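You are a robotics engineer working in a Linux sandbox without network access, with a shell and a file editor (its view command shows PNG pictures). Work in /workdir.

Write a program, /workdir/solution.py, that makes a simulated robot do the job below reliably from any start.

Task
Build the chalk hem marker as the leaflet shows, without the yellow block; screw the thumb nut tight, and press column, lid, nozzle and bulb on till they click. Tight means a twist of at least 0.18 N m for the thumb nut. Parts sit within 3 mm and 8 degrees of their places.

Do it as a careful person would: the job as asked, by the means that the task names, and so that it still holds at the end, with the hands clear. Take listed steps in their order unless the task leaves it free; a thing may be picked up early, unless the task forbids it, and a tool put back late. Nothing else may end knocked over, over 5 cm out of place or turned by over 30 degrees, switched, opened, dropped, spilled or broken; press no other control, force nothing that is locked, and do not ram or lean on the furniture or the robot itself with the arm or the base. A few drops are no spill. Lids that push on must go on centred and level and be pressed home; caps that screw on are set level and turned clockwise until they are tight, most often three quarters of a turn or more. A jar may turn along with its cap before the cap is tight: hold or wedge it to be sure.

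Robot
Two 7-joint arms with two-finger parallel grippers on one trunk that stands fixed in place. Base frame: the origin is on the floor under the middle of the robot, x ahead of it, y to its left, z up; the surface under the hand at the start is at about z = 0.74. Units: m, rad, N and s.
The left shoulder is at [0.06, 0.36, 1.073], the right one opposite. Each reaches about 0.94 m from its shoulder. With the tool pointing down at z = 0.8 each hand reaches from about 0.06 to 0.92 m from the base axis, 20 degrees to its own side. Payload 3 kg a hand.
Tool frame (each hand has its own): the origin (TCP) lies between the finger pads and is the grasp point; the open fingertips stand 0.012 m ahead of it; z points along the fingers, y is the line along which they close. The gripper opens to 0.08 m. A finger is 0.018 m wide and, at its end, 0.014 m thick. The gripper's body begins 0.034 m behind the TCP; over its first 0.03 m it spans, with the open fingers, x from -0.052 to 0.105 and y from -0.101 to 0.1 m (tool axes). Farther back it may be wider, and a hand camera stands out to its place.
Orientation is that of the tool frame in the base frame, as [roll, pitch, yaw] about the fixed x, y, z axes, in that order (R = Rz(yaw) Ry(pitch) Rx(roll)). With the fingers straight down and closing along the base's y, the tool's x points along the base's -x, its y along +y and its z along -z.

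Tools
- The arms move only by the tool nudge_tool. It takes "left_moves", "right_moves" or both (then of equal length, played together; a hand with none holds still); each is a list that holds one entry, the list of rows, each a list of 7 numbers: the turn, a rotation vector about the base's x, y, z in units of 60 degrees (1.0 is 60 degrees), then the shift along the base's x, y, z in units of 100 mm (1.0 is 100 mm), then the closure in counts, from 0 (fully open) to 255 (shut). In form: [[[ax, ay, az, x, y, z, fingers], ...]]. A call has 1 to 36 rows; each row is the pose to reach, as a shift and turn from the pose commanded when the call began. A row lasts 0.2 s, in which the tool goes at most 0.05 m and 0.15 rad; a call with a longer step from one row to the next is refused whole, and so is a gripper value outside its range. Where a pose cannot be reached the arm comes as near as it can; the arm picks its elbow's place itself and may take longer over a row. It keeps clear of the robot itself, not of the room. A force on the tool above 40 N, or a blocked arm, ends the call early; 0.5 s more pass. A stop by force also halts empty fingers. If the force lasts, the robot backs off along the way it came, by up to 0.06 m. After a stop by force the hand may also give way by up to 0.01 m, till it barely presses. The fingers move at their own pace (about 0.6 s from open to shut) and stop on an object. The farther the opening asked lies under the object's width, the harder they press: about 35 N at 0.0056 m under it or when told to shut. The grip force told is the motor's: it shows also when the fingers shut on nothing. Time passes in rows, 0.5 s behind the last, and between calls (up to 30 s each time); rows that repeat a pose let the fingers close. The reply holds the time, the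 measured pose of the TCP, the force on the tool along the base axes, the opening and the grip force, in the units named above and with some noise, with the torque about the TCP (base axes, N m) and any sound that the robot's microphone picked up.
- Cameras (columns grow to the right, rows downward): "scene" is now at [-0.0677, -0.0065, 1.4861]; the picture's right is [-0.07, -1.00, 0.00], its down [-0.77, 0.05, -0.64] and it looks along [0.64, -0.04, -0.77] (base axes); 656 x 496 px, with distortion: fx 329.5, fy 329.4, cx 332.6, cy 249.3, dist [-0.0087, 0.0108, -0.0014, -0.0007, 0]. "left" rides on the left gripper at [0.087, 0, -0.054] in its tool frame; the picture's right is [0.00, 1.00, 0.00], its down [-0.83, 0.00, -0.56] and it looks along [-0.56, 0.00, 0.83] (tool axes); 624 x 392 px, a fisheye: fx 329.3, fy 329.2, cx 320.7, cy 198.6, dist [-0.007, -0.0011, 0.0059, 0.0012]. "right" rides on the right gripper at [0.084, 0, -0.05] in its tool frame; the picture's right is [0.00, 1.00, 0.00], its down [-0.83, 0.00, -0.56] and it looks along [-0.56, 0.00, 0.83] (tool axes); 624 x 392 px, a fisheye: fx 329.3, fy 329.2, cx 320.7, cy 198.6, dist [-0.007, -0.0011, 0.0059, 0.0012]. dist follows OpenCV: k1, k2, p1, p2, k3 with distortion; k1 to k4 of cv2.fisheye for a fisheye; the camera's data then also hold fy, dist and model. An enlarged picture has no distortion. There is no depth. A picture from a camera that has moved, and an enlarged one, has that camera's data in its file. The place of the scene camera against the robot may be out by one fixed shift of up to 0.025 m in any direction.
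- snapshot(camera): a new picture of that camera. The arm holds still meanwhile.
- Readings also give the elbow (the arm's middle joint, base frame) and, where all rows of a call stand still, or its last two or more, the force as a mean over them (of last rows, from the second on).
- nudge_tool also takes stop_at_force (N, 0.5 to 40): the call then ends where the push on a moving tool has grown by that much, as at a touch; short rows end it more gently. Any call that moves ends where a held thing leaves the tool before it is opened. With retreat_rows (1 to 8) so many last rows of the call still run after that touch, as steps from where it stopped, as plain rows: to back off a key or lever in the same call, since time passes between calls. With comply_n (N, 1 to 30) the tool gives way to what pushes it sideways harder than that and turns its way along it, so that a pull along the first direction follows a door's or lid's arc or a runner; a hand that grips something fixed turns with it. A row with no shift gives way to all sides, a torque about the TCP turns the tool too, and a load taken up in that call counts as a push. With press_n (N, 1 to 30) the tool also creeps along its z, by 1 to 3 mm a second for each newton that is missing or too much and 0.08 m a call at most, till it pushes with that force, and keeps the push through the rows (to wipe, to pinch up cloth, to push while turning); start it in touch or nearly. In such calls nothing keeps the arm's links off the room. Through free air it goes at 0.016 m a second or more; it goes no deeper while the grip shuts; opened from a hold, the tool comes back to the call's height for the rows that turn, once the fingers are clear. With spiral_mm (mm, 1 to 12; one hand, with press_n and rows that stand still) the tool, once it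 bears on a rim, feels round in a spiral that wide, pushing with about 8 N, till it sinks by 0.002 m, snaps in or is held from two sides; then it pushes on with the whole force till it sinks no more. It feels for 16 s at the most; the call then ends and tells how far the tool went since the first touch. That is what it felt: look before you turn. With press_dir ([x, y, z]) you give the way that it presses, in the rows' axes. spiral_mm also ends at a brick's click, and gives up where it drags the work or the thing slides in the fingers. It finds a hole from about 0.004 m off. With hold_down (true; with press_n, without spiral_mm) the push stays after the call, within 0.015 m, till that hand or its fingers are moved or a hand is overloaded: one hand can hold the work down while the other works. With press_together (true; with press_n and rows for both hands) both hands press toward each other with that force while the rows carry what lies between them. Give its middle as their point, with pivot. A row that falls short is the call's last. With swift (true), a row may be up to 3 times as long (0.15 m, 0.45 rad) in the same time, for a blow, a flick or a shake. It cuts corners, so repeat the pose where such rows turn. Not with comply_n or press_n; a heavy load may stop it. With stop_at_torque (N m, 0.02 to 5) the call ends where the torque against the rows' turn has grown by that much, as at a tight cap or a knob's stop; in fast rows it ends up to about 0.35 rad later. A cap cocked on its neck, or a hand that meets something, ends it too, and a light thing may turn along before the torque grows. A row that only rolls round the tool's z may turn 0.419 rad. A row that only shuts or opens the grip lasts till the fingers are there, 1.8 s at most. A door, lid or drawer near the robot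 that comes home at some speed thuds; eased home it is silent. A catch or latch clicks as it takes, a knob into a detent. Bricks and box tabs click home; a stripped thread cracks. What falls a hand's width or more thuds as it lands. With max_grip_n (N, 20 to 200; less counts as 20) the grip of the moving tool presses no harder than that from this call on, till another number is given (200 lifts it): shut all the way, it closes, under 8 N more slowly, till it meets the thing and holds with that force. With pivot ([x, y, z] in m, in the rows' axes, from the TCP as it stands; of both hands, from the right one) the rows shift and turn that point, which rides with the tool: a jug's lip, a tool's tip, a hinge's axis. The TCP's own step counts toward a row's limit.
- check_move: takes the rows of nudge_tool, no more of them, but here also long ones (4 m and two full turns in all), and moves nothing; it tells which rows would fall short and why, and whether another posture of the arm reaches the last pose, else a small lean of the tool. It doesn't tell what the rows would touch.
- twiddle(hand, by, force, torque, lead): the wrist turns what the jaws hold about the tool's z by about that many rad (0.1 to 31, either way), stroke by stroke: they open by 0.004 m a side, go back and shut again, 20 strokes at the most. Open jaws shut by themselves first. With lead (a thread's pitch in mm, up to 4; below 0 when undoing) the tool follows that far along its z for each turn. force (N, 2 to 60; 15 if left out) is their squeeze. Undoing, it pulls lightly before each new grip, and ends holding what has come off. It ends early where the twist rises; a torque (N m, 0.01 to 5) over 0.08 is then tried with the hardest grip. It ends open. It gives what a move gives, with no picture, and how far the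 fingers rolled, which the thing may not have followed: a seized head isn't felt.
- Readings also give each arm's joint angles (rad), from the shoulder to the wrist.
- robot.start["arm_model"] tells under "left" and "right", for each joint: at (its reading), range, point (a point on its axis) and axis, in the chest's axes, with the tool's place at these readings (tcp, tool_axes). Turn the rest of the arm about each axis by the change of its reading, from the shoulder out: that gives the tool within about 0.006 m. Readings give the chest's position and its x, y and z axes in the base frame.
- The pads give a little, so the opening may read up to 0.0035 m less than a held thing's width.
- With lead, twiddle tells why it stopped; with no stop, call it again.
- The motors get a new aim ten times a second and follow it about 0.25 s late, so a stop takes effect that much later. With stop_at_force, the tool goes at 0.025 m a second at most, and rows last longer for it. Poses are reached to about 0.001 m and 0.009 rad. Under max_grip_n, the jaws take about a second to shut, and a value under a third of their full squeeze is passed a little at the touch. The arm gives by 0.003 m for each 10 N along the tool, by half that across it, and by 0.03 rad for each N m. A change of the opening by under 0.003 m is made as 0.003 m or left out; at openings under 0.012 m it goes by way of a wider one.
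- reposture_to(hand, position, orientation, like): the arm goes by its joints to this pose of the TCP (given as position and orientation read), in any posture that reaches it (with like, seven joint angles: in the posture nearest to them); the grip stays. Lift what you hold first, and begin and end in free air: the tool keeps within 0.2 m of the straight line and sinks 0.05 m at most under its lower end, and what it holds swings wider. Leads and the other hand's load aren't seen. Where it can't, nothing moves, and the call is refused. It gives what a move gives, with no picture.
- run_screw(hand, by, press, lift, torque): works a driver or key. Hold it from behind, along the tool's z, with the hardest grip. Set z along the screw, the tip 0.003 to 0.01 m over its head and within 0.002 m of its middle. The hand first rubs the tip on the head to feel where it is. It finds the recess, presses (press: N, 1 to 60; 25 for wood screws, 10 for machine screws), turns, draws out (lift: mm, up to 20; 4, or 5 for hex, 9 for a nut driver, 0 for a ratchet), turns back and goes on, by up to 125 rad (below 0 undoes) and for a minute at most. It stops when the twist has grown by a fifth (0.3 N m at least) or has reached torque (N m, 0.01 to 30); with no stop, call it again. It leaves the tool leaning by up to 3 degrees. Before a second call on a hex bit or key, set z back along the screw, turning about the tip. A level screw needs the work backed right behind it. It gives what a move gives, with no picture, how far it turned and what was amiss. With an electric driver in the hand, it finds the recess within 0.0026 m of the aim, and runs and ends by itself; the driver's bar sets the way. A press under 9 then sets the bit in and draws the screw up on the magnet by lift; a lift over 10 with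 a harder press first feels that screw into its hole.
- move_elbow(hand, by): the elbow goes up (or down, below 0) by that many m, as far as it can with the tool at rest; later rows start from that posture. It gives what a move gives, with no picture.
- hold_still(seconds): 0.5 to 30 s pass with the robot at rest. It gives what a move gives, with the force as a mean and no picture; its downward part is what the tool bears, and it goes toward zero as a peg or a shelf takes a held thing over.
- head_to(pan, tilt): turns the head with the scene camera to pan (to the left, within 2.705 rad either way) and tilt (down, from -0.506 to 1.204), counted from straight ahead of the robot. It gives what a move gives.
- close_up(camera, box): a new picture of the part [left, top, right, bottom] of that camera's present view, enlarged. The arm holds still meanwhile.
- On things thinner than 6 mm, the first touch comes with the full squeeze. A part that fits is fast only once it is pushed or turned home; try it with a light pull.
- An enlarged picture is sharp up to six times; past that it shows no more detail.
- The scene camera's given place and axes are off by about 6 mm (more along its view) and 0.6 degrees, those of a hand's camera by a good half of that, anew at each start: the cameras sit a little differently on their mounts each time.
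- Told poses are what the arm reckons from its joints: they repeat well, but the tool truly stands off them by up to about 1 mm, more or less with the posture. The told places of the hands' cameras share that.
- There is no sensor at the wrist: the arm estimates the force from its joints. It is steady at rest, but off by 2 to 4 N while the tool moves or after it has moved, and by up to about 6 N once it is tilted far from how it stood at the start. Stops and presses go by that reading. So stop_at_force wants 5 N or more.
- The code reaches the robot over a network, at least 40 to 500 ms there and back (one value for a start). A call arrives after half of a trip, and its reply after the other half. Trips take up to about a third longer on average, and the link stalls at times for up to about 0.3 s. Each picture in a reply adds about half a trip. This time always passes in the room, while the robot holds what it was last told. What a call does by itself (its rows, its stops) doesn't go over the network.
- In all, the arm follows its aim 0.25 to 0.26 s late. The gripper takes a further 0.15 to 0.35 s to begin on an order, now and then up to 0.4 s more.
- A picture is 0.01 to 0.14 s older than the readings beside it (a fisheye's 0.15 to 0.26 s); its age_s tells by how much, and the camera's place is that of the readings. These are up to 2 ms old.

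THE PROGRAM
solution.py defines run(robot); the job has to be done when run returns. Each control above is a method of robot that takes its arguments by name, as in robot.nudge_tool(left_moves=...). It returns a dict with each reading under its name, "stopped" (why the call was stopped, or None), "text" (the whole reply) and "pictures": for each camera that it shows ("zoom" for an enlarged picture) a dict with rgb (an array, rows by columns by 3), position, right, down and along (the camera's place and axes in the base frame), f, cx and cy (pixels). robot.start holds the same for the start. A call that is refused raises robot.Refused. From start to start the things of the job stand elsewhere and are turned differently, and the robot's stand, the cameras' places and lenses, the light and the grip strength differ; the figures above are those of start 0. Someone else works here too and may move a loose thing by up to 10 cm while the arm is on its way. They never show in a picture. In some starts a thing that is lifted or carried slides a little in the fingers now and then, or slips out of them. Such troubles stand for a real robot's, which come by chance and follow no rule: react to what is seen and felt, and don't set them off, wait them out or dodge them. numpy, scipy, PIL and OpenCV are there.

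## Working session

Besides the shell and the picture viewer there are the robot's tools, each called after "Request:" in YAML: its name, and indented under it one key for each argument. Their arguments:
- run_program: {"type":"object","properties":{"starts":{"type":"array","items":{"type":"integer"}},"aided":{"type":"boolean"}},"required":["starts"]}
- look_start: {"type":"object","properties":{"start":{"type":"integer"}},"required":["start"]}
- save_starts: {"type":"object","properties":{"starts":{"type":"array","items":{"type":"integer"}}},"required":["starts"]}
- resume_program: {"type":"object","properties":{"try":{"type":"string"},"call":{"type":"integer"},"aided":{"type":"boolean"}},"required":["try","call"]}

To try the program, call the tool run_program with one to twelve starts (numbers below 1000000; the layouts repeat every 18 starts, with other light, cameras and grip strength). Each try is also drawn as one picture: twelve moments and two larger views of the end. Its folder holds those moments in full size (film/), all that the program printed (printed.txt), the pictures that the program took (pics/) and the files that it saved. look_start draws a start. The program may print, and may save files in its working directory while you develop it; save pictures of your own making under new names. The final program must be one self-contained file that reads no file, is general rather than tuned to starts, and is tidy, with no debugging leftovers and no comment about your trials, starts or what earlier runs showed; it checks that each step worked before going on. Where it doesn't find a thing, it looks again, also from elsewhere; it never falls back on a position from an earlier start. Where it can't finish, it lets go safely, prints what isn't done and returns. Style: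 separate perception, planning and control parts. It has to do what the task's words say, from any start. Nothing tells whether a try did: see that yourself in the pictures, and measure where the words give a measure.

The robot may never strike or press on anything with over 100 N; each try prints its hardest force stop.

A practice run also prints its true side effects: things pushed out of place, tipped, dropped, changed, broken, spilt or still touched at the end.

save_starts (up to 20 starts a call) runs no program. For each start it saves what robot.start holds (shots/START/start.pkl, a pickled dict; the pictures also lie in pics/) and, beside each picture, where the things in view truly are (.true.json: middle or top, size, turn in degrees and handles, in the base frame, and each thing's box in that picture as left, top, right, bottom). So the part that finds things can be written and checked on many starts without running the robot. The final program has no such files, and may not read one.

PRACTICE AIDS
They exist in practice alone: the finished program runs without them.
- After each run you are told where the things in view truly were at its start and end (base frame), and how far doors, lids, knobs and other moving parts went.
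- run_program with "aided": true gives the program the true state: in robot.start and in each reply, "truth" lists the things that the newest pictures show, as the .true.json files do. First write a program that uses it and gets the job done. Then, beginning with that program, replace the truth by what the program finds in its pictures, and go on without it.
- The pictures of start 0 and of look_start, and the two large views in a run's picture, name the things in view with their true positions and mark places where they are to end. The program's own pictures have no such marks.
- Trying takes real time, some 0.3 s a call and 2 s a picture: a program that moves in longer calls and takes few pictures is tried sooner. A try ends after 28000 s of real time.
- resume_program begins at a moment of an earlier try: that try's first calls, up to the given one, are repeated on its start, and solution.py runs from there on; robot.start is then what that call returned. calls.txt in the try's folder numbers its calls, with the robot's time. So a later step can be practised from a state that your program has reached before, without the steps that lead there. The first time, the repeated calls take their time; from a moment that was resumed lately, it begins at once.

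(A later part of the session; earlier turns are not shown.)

```bash
cd /workdir; cat src/70_control.py; cat src/80_look.py
```

```text
# =============================================================================
# Control
# =============================================================================

CALL_ROWS, CALL_TURN = 36, 2.6      # the most that one call takes
SETTLE = 4                          # rows of rest before a picture
TOUCH = 8                           # the force (N) that counts as meeting something
LIGHT, HARD = 20, 200               # limits (N) to the grip
SLIP = "left the tool"              # how a stop is told when the fingers have lost their hold


class Trouble(Exception):
    """A step did not go as planned; the message says how."""


def camera_pose(picture):
    axes = np.array([picture["right"], picture["down"], picture["along"]], float).T
    return frame(picture["position"], Rotation.from_matrix(axes).as_matrix())


class Link:
    """The robot, with its latest readings."""

    def __init__(self, robot):
        self.robot, self.readings = robot, robot.start
        self.clicked = False    # whether a click was heard since this was last cleared

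    def call(self, name, **arguments):
        try:
            reply = getattr(self.robot, name)(**arguments)
        except self.robot.Refused as refusal:
            raise Trouble(f"{name} was refused: {refusal}") from refusal
        if "left_position" in reply:
            self.readings = reply
        self.clicked |= any(word in str(reply.get("heard")) for word in ("snap", "click"))
        return reply


class Camera:
    """Takes enlarged pictures; told is its nominal mount, and mount the calibrated one."""

    def __init__(self, link, name, told):
        self.link, self.name = link, name
        self.lens = link.robot.start["pictures"][name]
        self.told = self.mount = told
        self.grey = np.full(3, 128.0)

    def pixels(self, local):
        """Where points in the camera's frame fall in its whole picture, near enough to aim by."""
        off_axis = np.linalg.norm(local[:, :2], axis=1, keepdims=True)
        angle = np.arctan2(off_axis, local[:, 2:])
        radius = angle if self.lens.get("model") == "fisheye" else np.tan(np.minimum(angle, 1.4))
        return self.lens["f"] * radius * local[:, :2] / np.maximum(off_axis, 1e-9) + (self.lens["cx"], self.lens["cy"])

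    def picture(self, carrier, points, border=8):
        """A View that shows the points; carrier is the pose of what the camera rides on."""
        size = np.array(self.lens["rgb"].shape[1::-1])
        pixels = np.clip(self.pixels(carry(inverse(carrier @ self.mount), points)), 0, size)
        half = np.maximum(np.ptp(pixels, axis=0) / 2 + border, size.max() / 13)
        middle = np.clip((pixels.min(0) + pixels.max(0)) / 2, 20, size - 20)
        box = np.r_[np.maximum(middle - half, 0), np.minimum(middle + half, size)]
        picture = self.link.call("close_up", camera=self.name, box=[int(round(v)) for v in box])["pictures"]["zoom"]
        return View(picture, camera_pose(picture) @ inverse(self.told), self.mount, self.grey)


class Arm:
    """One arm with its hand and the hand's camera."""

    def __init__(self, link, hand):
        self.link, self.hand = link, hand
        start = link.robot.start
        self.model = ArmModel(start["arm_model"][hand], np.array(start["chest position"]))
        self.camera = Camera(link, hand, inverse(self.tool) @ camera_pose(start["pictures"][hand]))
        self.aim = self.tool        # the pose last commanded
        self.opening = self.gap     # the opening last commanded
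        self.squeeze = HARD         # the most that the fingers may press
        self.cargo = None           # the shape of what it holds, and that part's pose in the tool's frame
        self.cargo_width = 0.0      # how wide that part is between the pads, unless they squash it
        self.lost_at = None         # where a part last slipped out
        self.parking = frame((0.64, np.sign(self.model.shoulder[1]) * 0.46, 1.03), DOWN)

    def reading(self, name):
        return self.link.readings[f"{self.hand}_{name}"]

    @property
    def tool(self):
        return frame(self.reading("position"), Rotation.from_euler("xyz", self.reading("orientation")).as_matrix())

    @property
    def gap(self):
        return self.reading("finger_gap")

    @property
    def gripping(self):
        return self.gap > 3 * MM and self.reading("finger_force") > 2

    @property
    def joints(self):
        return np.array(self.reading("joint angles"))

    @property
    def parked(self):
        return np.linalg.norm((self.tool - self.parking)[:3, 3]) < 0.03

    def rows(self, poses):
        closure = int(round(255 * (1 - np.clip(self.opening / OPEN, 0, 1))))
        return [[*(turn_vector(pose[:3, :3] @ self.aim[:3, :3].T) / (60 * DEG)).round(5).tolist(),
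                 *((pose[:3, 3] - self.aim[:3, 3]) / 0.1).round(5).tolist(), closure] for pose in poses]

    def follow(self, poses, settle=0, **options):
        """Runs through the poses, then rests for settle rows; gives the last reply."""
        poses = list(poses) + [poses[-1]] * settle
        while poses:
            turns = [np.linalg.norm(turn_vector(pose[:3, :3] @ self.aim[:3, :3].T)) for pose in poses[:CALL_ROWS]]
            count = next((k for k, angle in enumerate(turns) if angle > CALL_TURN), len(turns))
            batch, poses = poses[:count], poses[count:]
            reply = self.link.call("nudge_tool", **{f"{self.hand}_moves": [self.rows(batch)]}, **options)
            cut_short = reply["stopped"] or not self.near(batch[-1])
            self.aim = self.tool if cut_short else batch[-1]
            if self.cargo and (not self.gripping or SLIP in (reply["stopped"] or "")):
                self.cargo, self.lost_at = None, self.tool[:3, 3]
                raise Trouble(f"the part slipped out of the {self.hand} hand")
            if cut_short:
                break
        return reply

    def glide(self, goal, step=0.015, settle=0):
        """Goes straight to a pose through free air."""
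        if self.follow(straight(self.aim, goal, step), settle)["stopped"]:
            raise Trouble(f"the {self.hand} hand was stopped on its way")

    def near(self, pose, shift=0.012, angle=0.07):
        tool = self.tool
        return (np.linalg.norm(tool[:3, 3] - pose[:3, 3]) < shift
                and np.linalg.norm(turn_vector(tool[:3, :3] @ pose[:3, :3].T)) < angle)

    def creep(self, goal, force, step=4 * MM, settle=1):
        """Goes slowly toward a pose; tells whether it met something on the way."""
        return bool(self.follow(straight(self.aim, goal, step), settle, stop_at_force=force)["stopped"])

    def feel(self):
        """Bears down on a rim and feels round for the way in."""
        self.follow([self.aim] * 3, press_n=10, press_dir=[0, 0, -1], spiral_mm=4)
        self.aim = self.tool

    def trim(self, pose):
        """Goes to a pose close by, and takes out what the arm falls short of it."""
        self.glide(pose, 0.01, SETTLE)
        error = (pose - self.tool)[:3, 3]
        if np.linalg.norm(error) > 0.8 * MM:
            self.follow([shifted(self.aim, error)], SETTLE)
            self.aim = pose

    def raise_elbow(self):
        """Brings the elbow, which wanders as the arm moves, back up to where the plans have it."""
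        planned, real = self.model.forward(np.array([self.model.solve(self.aim)[0][0], self.joints]))[1][:, 3]
        if np.linalg.norm(planned - real) > 0.05 and planned[2] > real[2] + 5 * MM:
            self.link.call("move_elbow", hand=self.hand, by=round(planned[2] - real[2] + 0.01, 3))

    def roll(self, angle, step=0.4):
        """Waits for the fingers, then turns the tool about its own z, as long as they keep their hold."""
        angles = np.linspace(0, angle, int(np.ceil(abs(angle) / step)) + 1)
        stop = self.follow([self.aim @ frame(rotation=turn(a * Z)) for a in angles], max_grip_n=self.squeeze)["stopped"]
        if stop and SLIP not in stop:
            raise Trouble(f"the {self.hand} hand was stopped in its turn")

    def wind_back(self, stroke):
        """Turns the tool to where it has room for a clockwise stroke."""
        model = self.model
        self.roll(model.roll_sign * (model.roll_range.mean() - self.joints[6]) - stroke / 2)
        self.raise_elbow()

    def set_fingers(self, opening):
        self.opening = opening
        self.follow([self.aim], settle=1, max_grip_n=self.squeeze)

    def picture(self, points, border=8, of_cargo=False):
        view = self.camera.picture(self.tool, points, border)
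        view.hand_bodies = hand_bodies(view.tool, self.gap)
        if self.cargo and not of_cargo:
            view.hand_bodies.append((self.cargo[0], view.tool @ self.cargo[1]))
        return view


class Rig:
    """Both arms, moved one at a time and clear of all that is known of the table."""

    def __init__(self, robot):
        self.link = Link(robot)
        self.arms = {hand: Arm(self.link, hand) for hand in HANDS}
        self.models = {hand: arm.model for hand, arm in self.arms.items()}
        self.scene = Camera(self.link, "scene", camera_pose(robot.start["pictures"]["scene"]))
        self.world = World(frame((0.6, 0, BOARD_TOP)))

    def turn_head(self, pan, tilt):
        self.link.call("head_to", pan=pan, tilt=tilt)
        picture = self.link.call("snapshot", camera="scene")["pictures"]["scene"]
        self.scene = Camera(self.link, "scene", camera_pose(picture))

    def arm_for(self, point):
        """The arm that is out already if the point is near the middle, else the one on its side."""
        busy = [arm for arm in self.arms.values() if not arm.parked and abs(point[1]) < 0.1]
        return busy[0] if busy else self.arms["left" if point[1] > 0 else "right"]

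    def go(self, arm, goal):
        """Takes a hand to a pose and lets it come to rest there; the other hand is parked first."""
        self.park(but=arm)
        self.travel(arm, goal, SETTLE)

    def lower_to(self, arm, goal):
        """Like go; the last stretch is made slowly and from above, as a held part may have slid down."""
        self.park(but=arm)
        self.travel(arm, shifted(goal, 0.018 * Z), 2, 3 * MM)
        arm.creep(goal, TOUCH, settle=SETTLE)

    def park(self, but=None):
        for arm in self.arms.values():
            if arm is not but and not arm.parked:
                self.travel(arm, arm.parking, 1, 0.03)

    def travel(self, arm, goal, settle, tolerance=1.5 * MM):
        for _ in range(3):
            arm.raise_elbow()
            rows = plan_route(arm.model, arm.joints, arm.aim, goal, Obstacles(self.world), arm.gap, arm.cargo)
            if rows is None and not (arm.parked or goal is arm.parking):
                self.travel(arm, arm.parking, 1, 0.03)
                continue
            if rows is None:
                break
            if arm.follow(rows, settle)["stopped"]:
                raise Trouble(f"the {arm.hand} hand was stopped on its way")
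            if arm.near(goal, tolerance, max(7 * tolerance, 0.02)):
                arm.raise_elbow()
                return
            arm.aim, tolerance = arm.tool, tolerance + 1 * MM
        arm.model.shunned.append(goal)
        raise Trouble(f"the {arm.hand} hand finds no way to where it is needed")


# =============================================================================
# Looking: cameras taken to where they see what is wanted
# =============================================================================

def box_points(middle, half):
    return middle + np.array(list(itertools.product((-1, 1), repeat=3))) * half


def levelled(board):
    return frame((*board[:2, 3], BOARD_TOP), turn(heading(board) * Z))


class Lookout:
    """Keeps the world up to date."""

    def __init__(self, rig):
        self.rig, self.world = rig, rig.world
        self.false_leads = {name: [] for name in SYMMETRY}     # where a part seemed to be and was not

    def overview(self):
        """A sharp view of the whole table from the scene camera."""
        self.rig.park()
        regions = [box_points((0.125, 0, 0), (0.375, 0.5, 0)) + np.repeat([0, 0.28], 4)[:, None] * Z]
        regions += [box_points((x, y, 0), (0.15, 0.17, 0)) for x in (-0.12, 0.12) for y in (0.33, 0, -0.33)]
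        view = mosaic([self.rig.scene.picture(np.eye(4), carry(self.world.board, region), 2) for region in regions])
        view.grey = self.rig.scene.grey = board_grey(view, self.world)
        return view

    def sight_board(self):
        """The board's rough pose; the head is turned if it does not show."""
        for head in (None, (0, 0.8), (0.3, 0.9), (-0.3, 0.9)):
            if head:
                self.rig.turn_head(*head)
            fit = find_board(self.rig.scene.picture(np.eye(4), box_points((0.62, 0, BOARD_TOP), (0.32, 0.62, 0))))
            if fit.support > SURE:
                return frame(fit.pose[:3, 3], turn(heading(fit.pose) * Z))
        raise Trouble("the work board is nowhere to be seen")

    def survey(self):
        """Finds the board, the leaflet and the parts, and brings the three cameras to agree."""
        self.rig.park()
        rough, world, scene = self.sight_board(), self.world, self.rig.scene
        world.poses = {"rests": world.board}
        world.move(levelled(rough) @ inverse(world.board))
        view = self.overview()
        board = fit_board(view, rough).pose
        world.move(levelled(board) @ inverse(world.board))
        scene.mount = view.mount = world.board @ inverse(board) @ scene.mount
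        world.poses["leaflet"] = find_leaflet(view, world)
        find_parts(view, world, list(SYMMETRY), world.board[:3, 3])
        if "base" not in world.poses:
            self.search("base")
        self.register()

    def register(self):
        """Calibrates the hands' cameras, and moves the world to where they see the base and the board."""
        world, views = self.world, []
        for arm in self.rig.arms.values():
            self.view_from(world.middle("base"), 0.27, ["base"], [view.camera[:3, 2] for view in views], arm=arm)
            wide = arm.picture(carry(world.board, box_points((0, 0, 0), (0.17, 0.41, 0))))
            arm.camera.grey = wide.grey = board_grey(wide, world)
            self.calibrate(arm)
            wide.mount = arm.camera.mount
            close = arm.picture(box_points(world.middle("base"), (0.11, 0.11, 0.01)))
            views += [wide, close]
        found = locate("base", close, world)
        if not found:
            raise Trouble("the hands do not see the base")
        slack = [3 * MM] * 3 + [0.1 * DEG, 0.1 * DEG, 2 * DEG]
        base = fit_pose(SHAPES["base"], frame(found.pose[:3, 3], turn(heading(found.pose) * Z)),
                        views[1::2], slack, world.screens(["base"])).pose
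        motion = frame(base[:3, 3] - world.poses["base"][:3, 3])
        motion[2, 3] = base[2, 3] - world.board[2, 3]
        board = fit_pose(BOARD, motion @ world.board, [without_lines(view, 5) for view in views[::2]],
                         [1 * MM] * 3 + [0.1 * DEG, 0.1 * DEG, 1 * DEG], world.bodies(), 6 * MM, pivot=carry(inverse(world.board), base[:3, 3])).pose
        motion = turned(motion, turn((heading(board) - heading(world.board)) * Z), base[:3, 3])
        world.move(motion)
        world.poses["base"] = frame(base[:3, 3], turn(heading(base) * Z))
        self.rig.scene.mount = motion @ self.rig.scene.mount

    def calibrate(self, arm):
        views = [arm.picture(carry(arm.tool, box_points((0, y, 0.002), (0.012, 0.012, 0.012))), 14) for y in (-0.045, 0.045)]
        for view in views:
            view.tool, view.hand_bodies = np.eye(4), []
        fit = calibrate_mount(views)
        NOTE(f"{arm.hand} camera: support {fit.support:.2f}", ((inverse(arm.camera.told) @ fit.pose)[:3, 3] / MM).round(1))
        arm.camera.mount = fit.pose

    def refresh(self):
        """Finds the marker and the loose parts anew; what has not moved keeps its finer pose."""
        world, view = self.world, self.overview()
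        bare = world.without(set(SYMMETRY) - set(world.built))
        base = Finder(view, bare.without(["base"]), world.middle("base")).again("base", world.poses["base"])
        if base.score < SURE:
            other = locate("base", view, world.without(set(SYMMETRY) - {"base"}))
            base = other if other and other.score > base.score else base
        if base.score > SIGHTED and apart("base", base.pose, world.poses["base"]) > 4 * MM:
            world.correct("base", base.pose)
        loose = [name for name in SYMMETRY if name not in world.built]
        before, trusted = {name: world.poses.pop(name) for name in loose if name in world.poses}, set(loose) - world.doubtful
        found = find_parts(view, world, loose, world.board[:3, 3])
        for name, pose in before.items():
            if name in found and apart(name, found[name].pose, pose) < 5 * MM and name in trusted:
                world.poses[name] = pose
                world.doubtful.discard(name)
            elif name not in found or (name in trusted and found[name].score < SURE):
                world.poses[name] = pose
                world.doubtful.add(name)
        NOTE("refresh", round(base.score, 2), {name: (round(s.score, 2), name in before and round(apart(name, s.pose, before[name]) / MM)) for name, s in found.items()}, "missing", [name for name in loose if name not in world.poses])
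        DRAW(view, world.bodies(), "refresh")

    def search(self, name):
        """Looks for a part that the scene camera does not show: where it fell, round the marker, then all over the table."""
        world = self.world
        spots = [np.r_[arm.lost_at[:2], world.board[2, 3]] for arm in self.rig.arms.values() if arm.lost_at is not None]
        spots += [world.middle("base")] * 3 if "base" in world.poses else []
        close = len(spots)
        spots += list(carry(world.board, [(x, y, 0) for y in (0.2, 0.42, -0.2, -0.42, 0) for x in (-0.07, 0.2)]))
        sides = []
        for k, spot in enumerate(spots):
            try:
                arm = self.view_from(spot, 0.26, list(world.poses), sides if k < close else (), (40 if k < close else 25) * DEG)
                view = arm.picture(box_points(spot, (0.17, 0.17, 0)))
                sides.append(view.camera[:3, 2])
                lead = Finder(view, world, spot).search([name]).get(name)
                NOTE("search", lead and (round(lead.score, 2), lead.middle.round(3)))
                DRAW(view, world.bodies() + ([(SHAPES[name], lead.pose)] if lead else []), "search")
                if lead and all(np.linalg.norm(lead.middle - other) > 0.01 for other in self.false_leads[name]):
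                    world.poses[name] = lead.pose
                    world.doubtful.add(name)
                    self.study(name)
                    return
            except Trouble:
                continue
        self.false_leads[name].clear()
        raise Trouble(f"the {name} is nowhere to be seen")

    def close_view(self, arm, name):
        return arm.picture(box_points(self.world.middle(name), np.array([1, 1, 0.4]) * (SHAPES[name].radius + 0.02)), 0)

    def study(self, name):
        """Looks at a loose part from two sides, to be sure of how it lies."""
        world, views, guesses = self.world, [], []
        for _ in range(2):
            arm = self.view_from(world.middle(name), 0.13 + SHAPES[name].radius, [name],
                                 [view.camera[:3, 2] for view in views], 40 * DEG)
            views.append(self.close_view(arm, name))
            sighting = locate(name, views[-1], world)
            if sighting:
                world.poses[name] = sighting.pose
                guesses.append(sighting.pose)
        pair = fit_in_both(name, guesses, views, world) if guesses else []
        NOTE("study", name, [(round(s.score, 2), round(angle_between(s.pose[:3, 2], Z) / DEG)) for s in pair], pair and DELTA(pair[0].pose, pair[1].pose))
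        for view, s in zip(views, pair):
            DRAW(view, [(SHAPES[name], s.pose)], f"study {name} {s.score:.2f}")
        if not pair or max(sighting.score for sighting in pair) < 0.5:
            self.false_leads[name].append(world.middle(name))
            del world.poses[name]
            raise Trouble(f"the {name} is not where it seemed to be")
        best, other = sorted(pair, key=lambda sighting: -sighting.score)
        agree = other.score > 0.5 and apart(name, best.pose, other.pose) < 5 * MM
        world.poses[name] = midway(name, best.pose, other.pose) if agree else best.pose
        world.doubtful.discard(name)

    def inspect(self, arm, name):
        """Measures a loose part and its neighbours from where the hand is."""
        world, shape, before = self.world, SHAPES[name], self.world.poses[name]
        view = self.close_view(arm, name)
        sighting = locate(name, view, world)
        NOTE("inspect", name, sighting and (round(sighting.score, 2), ((sighting.middle - world.middle(name)) / MM).round(1), round(angle_between(sighting.pose[:3, 2], Z) / DEG, 1)))
        if not sighting:
            DRAW(view, world.bodies(), f"{name} gone")
            del world.poses[name]
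            raise Trouble(f"the {name} is not where it was")
        world.poses[name] = pose = sighting.pose
        rest = lying_flat(name, pose, world)
        if rest is not None:
            world.poses[name] = anchored(settled(name, pose), rest, shape.middle, view, 0)
        elif apart(name, pose, before) < 5 * MM:
            world.poses[name] = at_depth_of(pose, before, shape.middle, view)
        else:
            world.doubtful.add(name)
        DRAW(view, world.bodies(), f"{name} {sighting.score:.2f}")
        near = [other for other in SYMMETRY if other in world.poses and other not in world.built + [name]
                and np.linalg.norm(world.middle(other) - world.middle(name)) < SHAPES[other].radius + 0.07]
        if near:
            view = arm.picture(np.concatenate([carry(world.poses[other], SHAPES[other].corners) for other in near]), 25)
            for other in near:
                seen = Finder(view, world.without([other]), world.middle(other)).again(other, world.poses[other])
                if seen.score > SURE:
                    world.poses[other] = seen.pose

    def sight_held(self, arm, name):
        """Measures how a part sits between the fingers, unless it is squashed out of shape; tells whether it is there."""
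        if name in SOFT and arm.gap < arm.cargo_width - 4 * MM:
            return arm.gripping
        shape, hold = arm.cargo
        core = shape.corners[np.linalg.norm(shape.corners[:, :2], axis=1) < 0.04]
        view = arm.picture(carry(arm.tool @ hold, core), 22, of_cargo=True)
        held = fit_held(shape, hold, view, self.world.screens(), (3 if name in SOFT else 1.5) * DEG)
        NOTE("held", name, round(held.support, 2), DELTA(hold, held.pose), "gap", arm.gap)
        DRAW(view, [(shape, view.tool @ held.pose)], f"{name} {held.support:.2f}")
        if held.support > SIGHTED:
            arm.cargo = shape, held.pose
        return held.support > SIGHTED

    def sight_seat(self, arm, step, hover):
        """Measures a held part and what takes it, from near a pose that hovers over its seat."""
        world, guides = self.world, guide_spots(step, self.world)
        spots = np.concatenate(list(guides.values()))
        pose = plan_sight(arm.model, arm.camera.mount, hover, spots, Obstacles(world), world.bodies(guides), arm.gap, arm.cargo)
        self.rig.lower_to(arm, pose)
        if not self.sight_held(arm, step.name):
            raise Trouble(f"the {step.name} does not show between the fingers")
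        view = arm.picture(np.r_[spots, spots - 0.02 * Z], 25)
        self.follow_marker(arm, {name: points.mean(0) for name, points in guides.items()}, view)

    def find_marker(self, arm):
        """Measures where the marker stands as a whole, as seen from where the hand is."""
        world = self.world
        view = arm.picture(np.concatenate([carry(world.poses[name], SHAPES[name].corners) for name in world.built]), 15)
        fit = fit_marker(view, world)
        NOTE("marker", round(fit.support, 2), fit.count, DELTA(world.poses["base"], fit.pose))
        if fit.support > SIGHTED:
            world.correct("base", fit.pose)
        DRAW(view, world.bodies(), f"marker {fit.support:.2f}")

    def follow_marker(self, arm, spots, view):
        """Measures parts of the marker, each at a spot; the rest of the marker moves with the first."""
        world = self.world
        for name, spot in spots.items():
            guide = fit_built(name, world.poses[name], spot, view, world.screens([name]))
            if guide.support < 0.5:
                self.find_marker(arm)
                guide = fit_built(name, world.poses[name], spot, view, world.screens([name]))
            NOTE("guide", name, round(guide.support, 2), guide.count, DELTA(world.poses[name], guide.pose))
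            if guide.support < SIGHTED:
                DRAW(view, world.bodies(), f"{name} gone")
                raise Trouble(f"the {name} is not where it was")
            if name == next(iter(spots)):
                world.correct(name, guide.pose)
            world.poses[name] = guide.pose
        DRAW(view, world.bodies(), f"guide {guide.support:.2f}")

    def view_guide(self, step):
        """Takes a hand to where it sees a step's guide, and measures the marker from there; gives its arm."""
        shape, half = SHAPES[step.name], step.entry * MM / 2
        arm = self.view_from(carry(seat_of(step, self.world), shape.middle + half * Z), 0.13 + shape.radius + half,
                             [step.name, step.on], slant=40 * DEG)
        self.find_marker(arm)
        return arm

    def look_at_guide(self, step):
        """Looks for a part on its own guide. Gives the arm that looked, and whether the part is down in its place."""
        world, shape, arm = self.world, SHAPES[step.name], self.view_guide(step)
        seat = seat_of(step, world)
        view = arm.picture(np.r_[carry(seat, shape.corners), carry(seat, shape.corners + step.entry * MM * Z)], 25)
        sighting = fit_on_guide(step, seat, view, world.screens([step.name]))
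        NOTE("on guide", round(sighting.score, 2), DELTA(seat, sighting.pose))
        DRAW(view, world.bodies([step.name]) + [(shape, sighting.pose)], f"{step.name} on guide {sighting.score:.2f}")
        if sighting.score < SIGHTED:
            return arm, False
        seated = (sighting.pose - seat)[2, 3] < step.play + 1.5 * MM
        world.poses[step.name] = shifted(sighting.pose, (seat - sighting.pose)[2, 3] * seated * Z)
        world.doubtful.discard(step.name)
        return arm, seated

    def confirm(self, arm, step):
        """Whether a part that was let go sits in its place; if it does not seem to, it is looked at from elsewhere."""
        if self.check_seat(arm, step):
            return True
        arm = self.view_guide(step)
        self.world.poses[step.name] = seat_of(step, self.world)
        return self.check_seat(arm, step)

    def check_seat(self, arm, step):
        """Whether a part sits in its place, as seen from where the hand is."""
        world, shape = self.world, SHAPES[step.name]
        seat = world.poses[step.name]
        view = arm.picture(carry(seat, shape.corners), 25)
        slack = [1 * MM, 1 * MM, 2 * MM, 2 * DEG, 2 * DEG, 0.01 * DEG if step.symmetry == ROUND else 3 * DEG]
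        fit = fit_from_starts(shape, pushed(seat, view, (2.5,)), view, slack, world.screens([step.name]), 2.5 * MM, 0.7)
        score = rate(step.name, fit.pose, view, world.screens([step.name]))
        NOTE("seated", step.name, round(fit.support, 2), round(score, 2), fit.count, DELTA(seat, fit.pose))
        DRAW(view, world.bodies([step.name]) + [(shape, fit.pose)], f"{step.name} seated {fit.support:.2f}")
        found = anchored(fit.pose, seat, shape.middle, view)
        if (score < SIGHTED or np.linalg.norm((found - seat)[:2, 3]) > 4 * MM or abs((fit.pose - seat)[2, 3]) > 4 * MM
                or angle_between(fit.pose[:3, 2], Z) > 6 * DEG):
            return False
        world.poses[step.name] = turned(found, swing(found[:3, 2], Z), carry(found, shape.middle))
        world.poses[step.name][2, 3] = seat[2, 3]
        return True

    def review(self):
        """The steps whose parts, though they are out in the open, cannot be seen in their places from any side."""
        world, sides = self.world, []
        missed = [step for step in STEPS if step.name in ("nut", "jar", "lid", "nozzle", "pipe", "bulb")]
        while missed and len(sides) < 3:
            arm = self.view_from(world.middle("lid"), 0.22, world.built, sides, 48 * DEG)
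            sides.append((arm.tool @ arm.camera.mount)[:3, 2])
            self.find_marker(arm)
            missed = [step for step in missed if not self.check_seat(arm, step)]
        return missed

    def view_from(self, target, distance, subjects, avoid=(), slant=34 * DEG, arm=None):
        """Takes a hand to where its camera sees a target on the subjects; gives its arm."""
        first = arm or self.rig.arm_for(target)
        for arm in [first] + [other for other in self.rig.arms.values() if other is not first and arm is None]:
            pose = plan_view(arm.model, arm.camera.mount, arm.tool, target, distance, Obstacles(self.world),
                             self.world.bodies(subjects), OPEN, avoid, slant)
            if pose is not None:
                arm.opening = OPEN
                self.rig.go(arm, pose)
                return arm
        raise Trouble(f"no hand has a view of the {subjects[0]}")
```

```bash
cd /workdir; cat src/00_head.py src/25_parts.py src/27_world.py src/28_steps.py
```

```text
"""Builds the chalk hem marker with two arms.

The file has five parts: geometry (frames and the shapes of all things),
perception (finding those shapes in pictures), planning (reach, clearance,
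grasps and views), control (moving the arms) and the job itself.
Lengths are in metres, except in the tables of shapes, which are in mm.
"""
import copy
import functools
import itertools
from dataclasses import dataclass, replace

import cv2
import numpy as np
from scipy.spatial import ConvexHull, cKDTree
from scipy.spatial.transform import Rotation

MM = 0.001
DEG = np.pi / 180
HANDS = ("left", "right")
X, Y, Z = np.eye(3)


def resampled(polygon, pieces):
    """The polygon with each side cut into so many pieces, to loft it to a round outline."""
    ends = np.roll(polygon, -1, 0)
    return np.array([a + (b - a) * k / pieces for a, b in zip(polygon, ends) for k in range(pieces)])


def square_tube(half, height, colour, fillet=0.65):
    return lathe([(half, 0), (half, height), (7.5, height), (7.5, 0)], colour, oblong, fillet=fillet, hollow=True)


def square_peg(half, chamfer, bottom, top, at):
    return lathe([(half, bottom), (half, top - chamfer), (half - chamfer, top)], "any", oblong, at=at)


def rounded_bar(half_x, half_y, bottom, top, radius, colour):
    steps = [(radius * (1 - np.sin(a * DEG)), radius * (1 - np.cos(a * DEG))) for a in (10, 35, 62, 90)]
    levels = [(inset, bottom + rise) for inset, rise in steps] + [(inset, top - rise) for inset, rise in steps[::-1]]
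    return loft([(oblong(half_x - inset, half_y - inset, radius - inset), z) for inset, z in levels], colour)


# Each shape has its origin in the middle of its underside and stands as it does in the marker.
BASE_TOP = 13.1
BASE_PEG, CUP, NOZZLE_PEG, BULB_PEG = (48, 12), (-44, 4), (-44, -36), (-92, 4)
PLATE = [(-14, 19.9), (-29, 26.9), (-100.6, 20.6), (-105.5, 15.8), (-105.5, -12.2), (-56, -47.9), (-30.3, -47.9),
         (-14, -13.7)]
FAN = [(4.9, -9), (-4.9, -9), (-11.9, -33), (-11.9, -35.9), (11.9, -35.9), (11.9, -33)]
BULB = [(8.95, 0), (8.95, 12), (7.95, 12.01), (9.55, 14), (12.5, 18), (15.7, 23), (17.8, 28), (18.9, 33),
        (19, 38), (18.15, 43), (16.5, 47), (13.5, 51), (9.3, 54), (3, 55.9)]
NOZZLE = [(resampled(oblong(half), 6), z) for half, z in ((4.4, 10), (4.4, 0), (9, 0), (9, 49))] \
    + [(np.roll(disc(radius, 24), -3, 0), z) for radius, z in ((4.15, 49), (3.45, 48.3), (3.45, 40))]
SHAPES = {
    "base": Shape(prism(oblong(79.8, 54.85, 14.1), 2.7, BASE_TOP, "green", fillet=0.6),
                  prism(oblong(65, 40), 0, 2.7, "any"),
                  square_peg(7, 1.55, BASE_TOP, 28, BASE_PEG), spacing=4 * MM),
    "column": Shape(prism(oblong(14.1), 0, 18, "any", fillet=0.7),
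                    lathe([(7, 18), (7, 108), (5, 110)], "cream", oblong),
                    lathe([(3, 110), (3, 123.5), (2, 125)], "any")),
    "blue block": Shape(square_tube(13, 28, "blue")),
    "red block": Shape(square_tube(13, 14.1, "red")),
    "yellow block": Shape(square_tube(13, 20, "brass")),
    "carriage": Shape(square_tube(13.95, 30, "green", fillet=0.8),
                      prism(PLATE, 0, 5, "green", fillet=1),
                      lathe([(19.5, 5), (19.5, 15.1), (16.7, 15.1), (16.7, 5)], "green", at=CUP, hollow=True, fillet=0.5),
                      square_peg(4, 1.2, 5, 15, NOZZLE_PEG),
                      lathe([(3.95, 5), (3.95, 12.4), (2.8, 15)], "brass", at=BULB_PEG)),
    "sleeve": Shape(square_tube(11.9, 22.1, "black")),
    "nut": Shape(loft([(resampled(disc(15.1, 12), 3), 0), (resampled(disc(15.1, 12), 3), 11.05),
                       (disc(3.3, 36), 11.05), (disc(3.3, 36), 0)], "brass", hollow=True)),
    "jar": Shape(lathe([(14.7, 0), (16, 1.6), (16, 13), (16, 27), (16, 34), (13.5, 34), (13.5, 41), (12.7, 42),
                        (10.75, 42), (10.75, 26)], ["white"] * 2 + ["blue"] + ["white"] * 5 + ["any"])),
    "sieve": Shape(lathe([(8.85, 0), (9.8, 0.95), (9.8, 13), (8.75, 13), (8.75, 10.5)], "brass")),
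    "lid": Shape(lathe([(17.2, 0), (17.2, 14), (16.2, 15), (4.15, 15), (3.45, 14.3), (3.45, 8), (14, 8), (14, 0)],
                       "black", hollow=True)),
    "nozzle": Shape(loft(NOZZLE, "cream"), prism(FAN, 0, 6.1, "cream", fillet=0.9)),
    "pipe": Shape(rounded_bar(6, 27, 8, 20, 2.5, "brass"),
                  *[lathe([(1.8, 0), (2.75, 1.9), (2.75, 8)], "brass", at=(0, y)) for y in (-20, 20)]),
    "bulb": Shape(lathe(BULB, ["black"] * 2 + ["red"] * 11)),
}

FINGER = Shape(prism([(9, 0), (9, 14), (-9, 14), (-9, 0)], -6.5, 10, "black"),
               loft([([(10.5, 14), (10.5, 26), (-10.5, 26), (-10.5, 14)], -34),
                     ([(10.3, 16), (10.3, 26), (-10.3, 26), (-10.3, 16)], -22),
                     ([(9, 8), (9, 16), (-9, 16), (-9, 8)], -6.5)], "any"))
OPEN_PADS = Shape(*[loft([(side * (oblong(8.8, thick / 2) + (0, 40.05 + thick / 2)), z)
                          for thick, z in ((8.53, -5.2), (9.77, 9.8))], "black") for side in (1, -1)])
PAD_MIDDLE, PAD_HALF = 3 * MM, 8.8 * MM     # the middle of a pad lies this far ahead of the TCP
PALM = Shape(prism(oblong(21, 102), -100, -33, "any"), spacing=20 * MM)


def finger_poses(gap):
    return [frame(side * gap / 2 * Y, np.diag([side, side, 1.0])) for side in (1, -1)]


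def hand_bodies(tool, gap):
    """The parts of a hand that its own camera sees."""
    return [(FINGER, tool @ pose) for pose in finger_poses(gap)] + [(PALM, tool)]


# The work board: origin in the middle of its top, x across it (away from the robot), y along it.
BOARD_HALF = np.array([0.16, 0.40])
BOARD_THICKNESS = 0.009
BOARD_TOP = 0.749
BOARD = Shape(prism(oblong(*BOARD_HALF / MM), -0.2, 0, "grey"), spacing=50 * MM)
BOARD_RIM = np.c_[resampled(oblong(*BOARD_HALF), 200), np.zeros(800)]
SHAPES["rests"] = Shape(prism(oblong(32, 14), 0, 12, "wood", at=(90, -270)),
                        lathe([(3.5, 0), (3.5, 9)], "wood", at=(92, -160)))

# The leaflet leans back on its stand: origin on the table under its lower edge, x away from the robot.
LEAFLET_SHEET = frame(rotation=turn(30 * DEG * Y))
LEAFLET_COLUMNS = np.linspace(-201.5, 201.5, 6) * MM      # the lines between its panels, on the sheet
LEAFLET_ROWS = np.linspace(12, 274, 4) * MM
SHAPES["leaflet"] = Shape(loft([(oblong(96, 210) + (96, 0), 0), (oblong(3, 210) + (156, 0), 265)], "any"),
                          spacing=7 * MM)


TABLE_END, TABLE_BACK = 0.715, 0.53     # how far from the board's middle walls and furniture may begin
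DECKS = {"base": ((0, 0, BASE_TOP), (80, 55)), "carriage": ((-58, -8, 5), (47, 34))}


class World:
    """What is known of the table: the board's pose, and the poses of the things that were found."""

    def __init__(self, board):
        self.board = board
        self.poses = {"rests": board}
        self.built = ["base"]       # the parts that are together
        self.doubtful = set()       # the loose parts that need a closer look before they are taken

    def bodies(self, without=()):
        return [(SHAPES[name], pose) for name, pose in self.poses.items() if name not in without]

    def screens(self, without=()):
        """All that can hide something from a camera."""
        return self.bodies(without) + [(BOARD, shifted(self.board, -MM * Z))]

    def middle(self, name):
        return carry(self.poses[name], SHAPES[name].middle)

    def off_board(self, points):
        """How far points lie outside the board's outline (below 0: inside)."""
        return (np.abs(carry(inverse(self.board), points)[..., :2]) - BOARD_HALF).max(-1)

    def floor(self, points):
        """Height of the board, or of the table beside it, under points."""
        return self.board[2, 3] - BOARD_THICKNESS * (self.off_board(points) > 0)

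    def in_the_open(self, points):
        """Distance of points from the ground under them, and from the room round the table."""
        local = carry(inverse(self.board), points)
        return np.minimum(points[..., 2] - self.floor(points),
                          np.minimum(TABLE_END - np.abs(local[..., 1]), TABLE_BACK - local[..., 0]))

    def decks(self):
        """The plates of the marker on which a part may come to lie: the middle of each top, and its half sizes."""
        return [(self.poses[name] @ frame(np.array(middle) * MM), np.array(half) * MM)
                for name, (middle, half) in DECKS.items() if name in self.built and name in self.poses]

    def over_ground(self, points):
        """Distance of points from the table, the board and the decks (below 0: inside)."""
        distance = points[..., 2] - (self.board[2, 3] - BOARD_THICKNESS)
        for top, half in [(self.board, BOARD_HALF)] + self.decks():
            local = carry(inverse(top), points)
            beside, above = (np.abs(local[..., :2]) - half).max(-1), np.maximum(local[..., 2], -12 * MM - local[..., 2])
            outside = np.hypot(np.maximum(beside, 0), np.maximum(above, 0))
            distance = np.minimum(distance, outside + np.minimum(np.maximum(beside, above), 0))
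        return distance

    def rested(self, shape, pose):
        """The pose raised or lowered till the shape just touches the board or the table."""
        points = carry(pose, shape.probes)
        return shifted(pose, (self.floor(points) - points[:, 2]).max() * Z)

    def without(self, names):
        """A copy that knows nothing of these things."""
        world = World(self.board)
        world.poses = {name: pose for name, pose in self.poses.items() if name not in names}
        world.built = [name for name in self.built if name not in names]
        return world

    def move(self, motion):
        self.board = motion @ self.board
        self.poses = {name: motion @ pose for name, pose in self.poses.items()}

    def correct(self, name, pose):
        """Takes a built part's new place and heading; the others follow it along the board."""
        old = self.poses[name]
        spin = turn(turn_vector(pose[:3, :3] @ old[:3, :3].T)[2] * Z)
        motion = turned(frame((pose - old)[:3, 3] * (1, 1, 0)), spin, pose[:3, 3])
        self.poses.update({other: motion @ self.poses[other] for other in self.built})


ROUND = 24      # the symmetry that stands for a round thing


@dataclass
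class Pinch:
    """Two faces by which the pads may take a part (lengths in mm)."""
    width: float
    low: float              # the stretch of the part's height that they cover
    high: float
    breadth: float = 0      # half their breadth; 0 on a round part
    spin: float = 0         # the pads close along the part's y, turned so many degrees about its z
    tip: float = 0          # and tipped by so many toward its z


@dataclass
class Step:
    """One step of the leaflet (lengths in mm)."""
    name: str
    on: str                 # the part that takes it
    place: tuple            # its origin in that part's frame
    entry: float            # how far over its place it first meets what guides it
    symmetry: int           # how many turns about its axis leave it alike
    pinches: list
    drops: tuple = (0,)     # how far it may slide down its guide once it is let go; the first is preferred
    fixing: str = "rests"   # or "clicks", or "screws"
    righting: float = 20    # let go with this lean (degrees), it settles on its foot

    @property
    def play(self):
        """By how much (m) the part may fall short when it has gone in as far as it goes freely."""
        return {"rests": 2.5, "clicks": 5, "screws": 8.5}[self.fixing] * MM


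def square(width, low, high):
    return [Pinch(width, low, high, width / 2, spin) for spin in (0, 90)]


STEPS = [
    Step("column", "base", (*BASE_PEG, 14), 14, 4, square(14, 70, 101)[:1], fixing="clicks", righting=0),
    Step("blue block", "column", (0, 0, 18), 107, 4, square(26, 0, 28)[:1], drops=(48,)),
    Step("red block", "column", (0, 0, 46), 79, 4, square(26, 0, 14)[:1], drops=(34,)),
    Step("carriage", "column", (0, 0, 60), 65, 1, square(28, 12, 30), drops=(4,), righting=10),
    Step("sleeve", "column", (0, 0, 90), 35, 4, square(24, 0, 22)[:1]),
    Step("nut", "column", (0, 0, 112), 13, ROUND, [Pinch(29.5, 0, 11)], fixing="screws", righting=30),
    Step("jar", "carriage", (*CUP, 5), 10, ROUND, [Pinch(32, 12, 34)], righting=10),
    Step("sieve", "jar", (0, 0, 26), 16, ROUND, [Pinch(19.6, 1, 13)], drops=(13,), righting=30),
    Step("lid", "jar", (0, 0, 34), 8, ROUND, [Pinch(34.4, 0, 14)], fixing="clicks", righting=30),
    Step("nozzle", "carriage", (*NOZZLE_PEG, 5), 10, 1,
         square(18, 16, 49) + [Pinch(49, 15.5, 33.5, 9, spin, 90) for spin in (0, 90)], fixing="clicks", righting=5),
    Step("pipe", "carriage", (-44, -16, 46), 8, 2, [Pinch(12, 10, 18, 10, 90), Pinch(54, 10, 18, 4)],
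         drops=(0, 3), righting=0),
    Step("bulb", "carriage", (*BULB_PEG, 5), 10, ROUND,
         [Pinch(38, 30, 41), Pinch(39.5, 31, 40, tip=25), Pinch(39.5, 31, 40, tip=-25), Pinch(56, 24, 32, 4, tip=90)],
         fixing="clicks", righting=0),
]
STEP_OF = {step.name: step for step in STEPS}
SYMMETRY = {"base": 1, "yellow block": 4, **{step.name: step.symmetry for step in STEPS}}
SOFT = ("bulb",)
TWO_WAY_UP = ("blue block", "red block", "yellow block", "sleeve", "nut")
MAIN_COLOUR = {name: COLOURS[np.bincount(SHAPES[name].point_colours)[1:].argmax() + 1] for name in SYMMETRY}
MAIN_COLOUR["jar"] = "blue"


def spins(symmetry):
    """The poses about z that leave a part of this symmetry alike."""
    return np.array([frame(rotation=turn(2 * np.pi * k / symmetry * Z)) for k in range(symmetry)])


def nearest_spin(pose, symmetry, like):
    """The same part, with its frame spun to agree best with another frame."""
    local = pose[:3, :3].T @ like[:3, :3]
    angle = np.arctan2(local[1, 0] - local[0, 1], local[0, 0] + local[1, 1])
    if symmetry != ROUND:
        angle = np.round(angle * symmetry / (2 * np.pi)) * 2 * np.pi / symmetry
    return pose @ frame(rotation=turn(angle * Z))


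def seat_of(step, world):
    """Where a step's part belongs, going by the parts that take it."""
    seat = world.poses[step.on] @ frame(np.array(step.place) * MM)
    if step.name == "pipe":
        ends = [carry(world.poses[name], (0, 0, SHAPES[name].corners[:, 2].max())) for name in ("lid", "nozzle")]
        middle = np.mean(ends, 0)
        rotation = swing(seat[:3, 1], unit(ends[0] - ends[1])) @ seat[:3, :3]
        return frame(middle - step.entry * MM * rotation[:, 2], rotation)
    return seat


def guide_spots(step, world):
    """For each part that takes a step's part, points round the top of its peg or mouth."""
    seat = seat_of(step, world)
    top = carry(seat, step.entry * MM * Z)
    spots = {}
    for name in ("lid", "nozzle") if step.name == "pipe" else (step.on,):
        points = carry(world.poses[name], SHAPES[name].corners)
        points = points[np.abs(points[:, 2] - top[2]) < 2.5 * MM]
        spots[name] = points[np.linalg.norm(points - top, axis=1) < (0.04 if step.name == "pipe" else 0.021)]
    return spots


def ways_up(name, pose):
    """A part's pose, and that pose turned over if the part is alike both ways up."""
    return [pose] + [pose @ turned(np.eye(4), turn(np.pi * X), SHAPES[name].middle)] * (name in TWO_WAY_UP)


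def alike(name, pose, like):
    """The pose of the same lying part that is nearest to another, going by the part's symmetry."""
    return nearest_spin(max(ways_up(name, pose), key=lambda way: way[:3, 2] @ like[:3, 2]), SYMMETRY[name], like)


def apart(name, first, second):
    """How far any point of a part is from itself at another pose."""
    corners = SHAPES[name].corners
    return np.linalg.norm(carry(alike(name, first, second), corners) - carry(second, corners), axis=1).max()


def midway(name, first, second):
    second, middle = alike(name, second, first), SHAPES[name].middle
    rotation = turn(turn_vector(second[:3, :3] @ first[:3, :3].T) / 2) @ first[:3, :3]
    return frame((carry(first, middle) + carry(second, middle)) / 2 - rotation @ middle, rotation)
```

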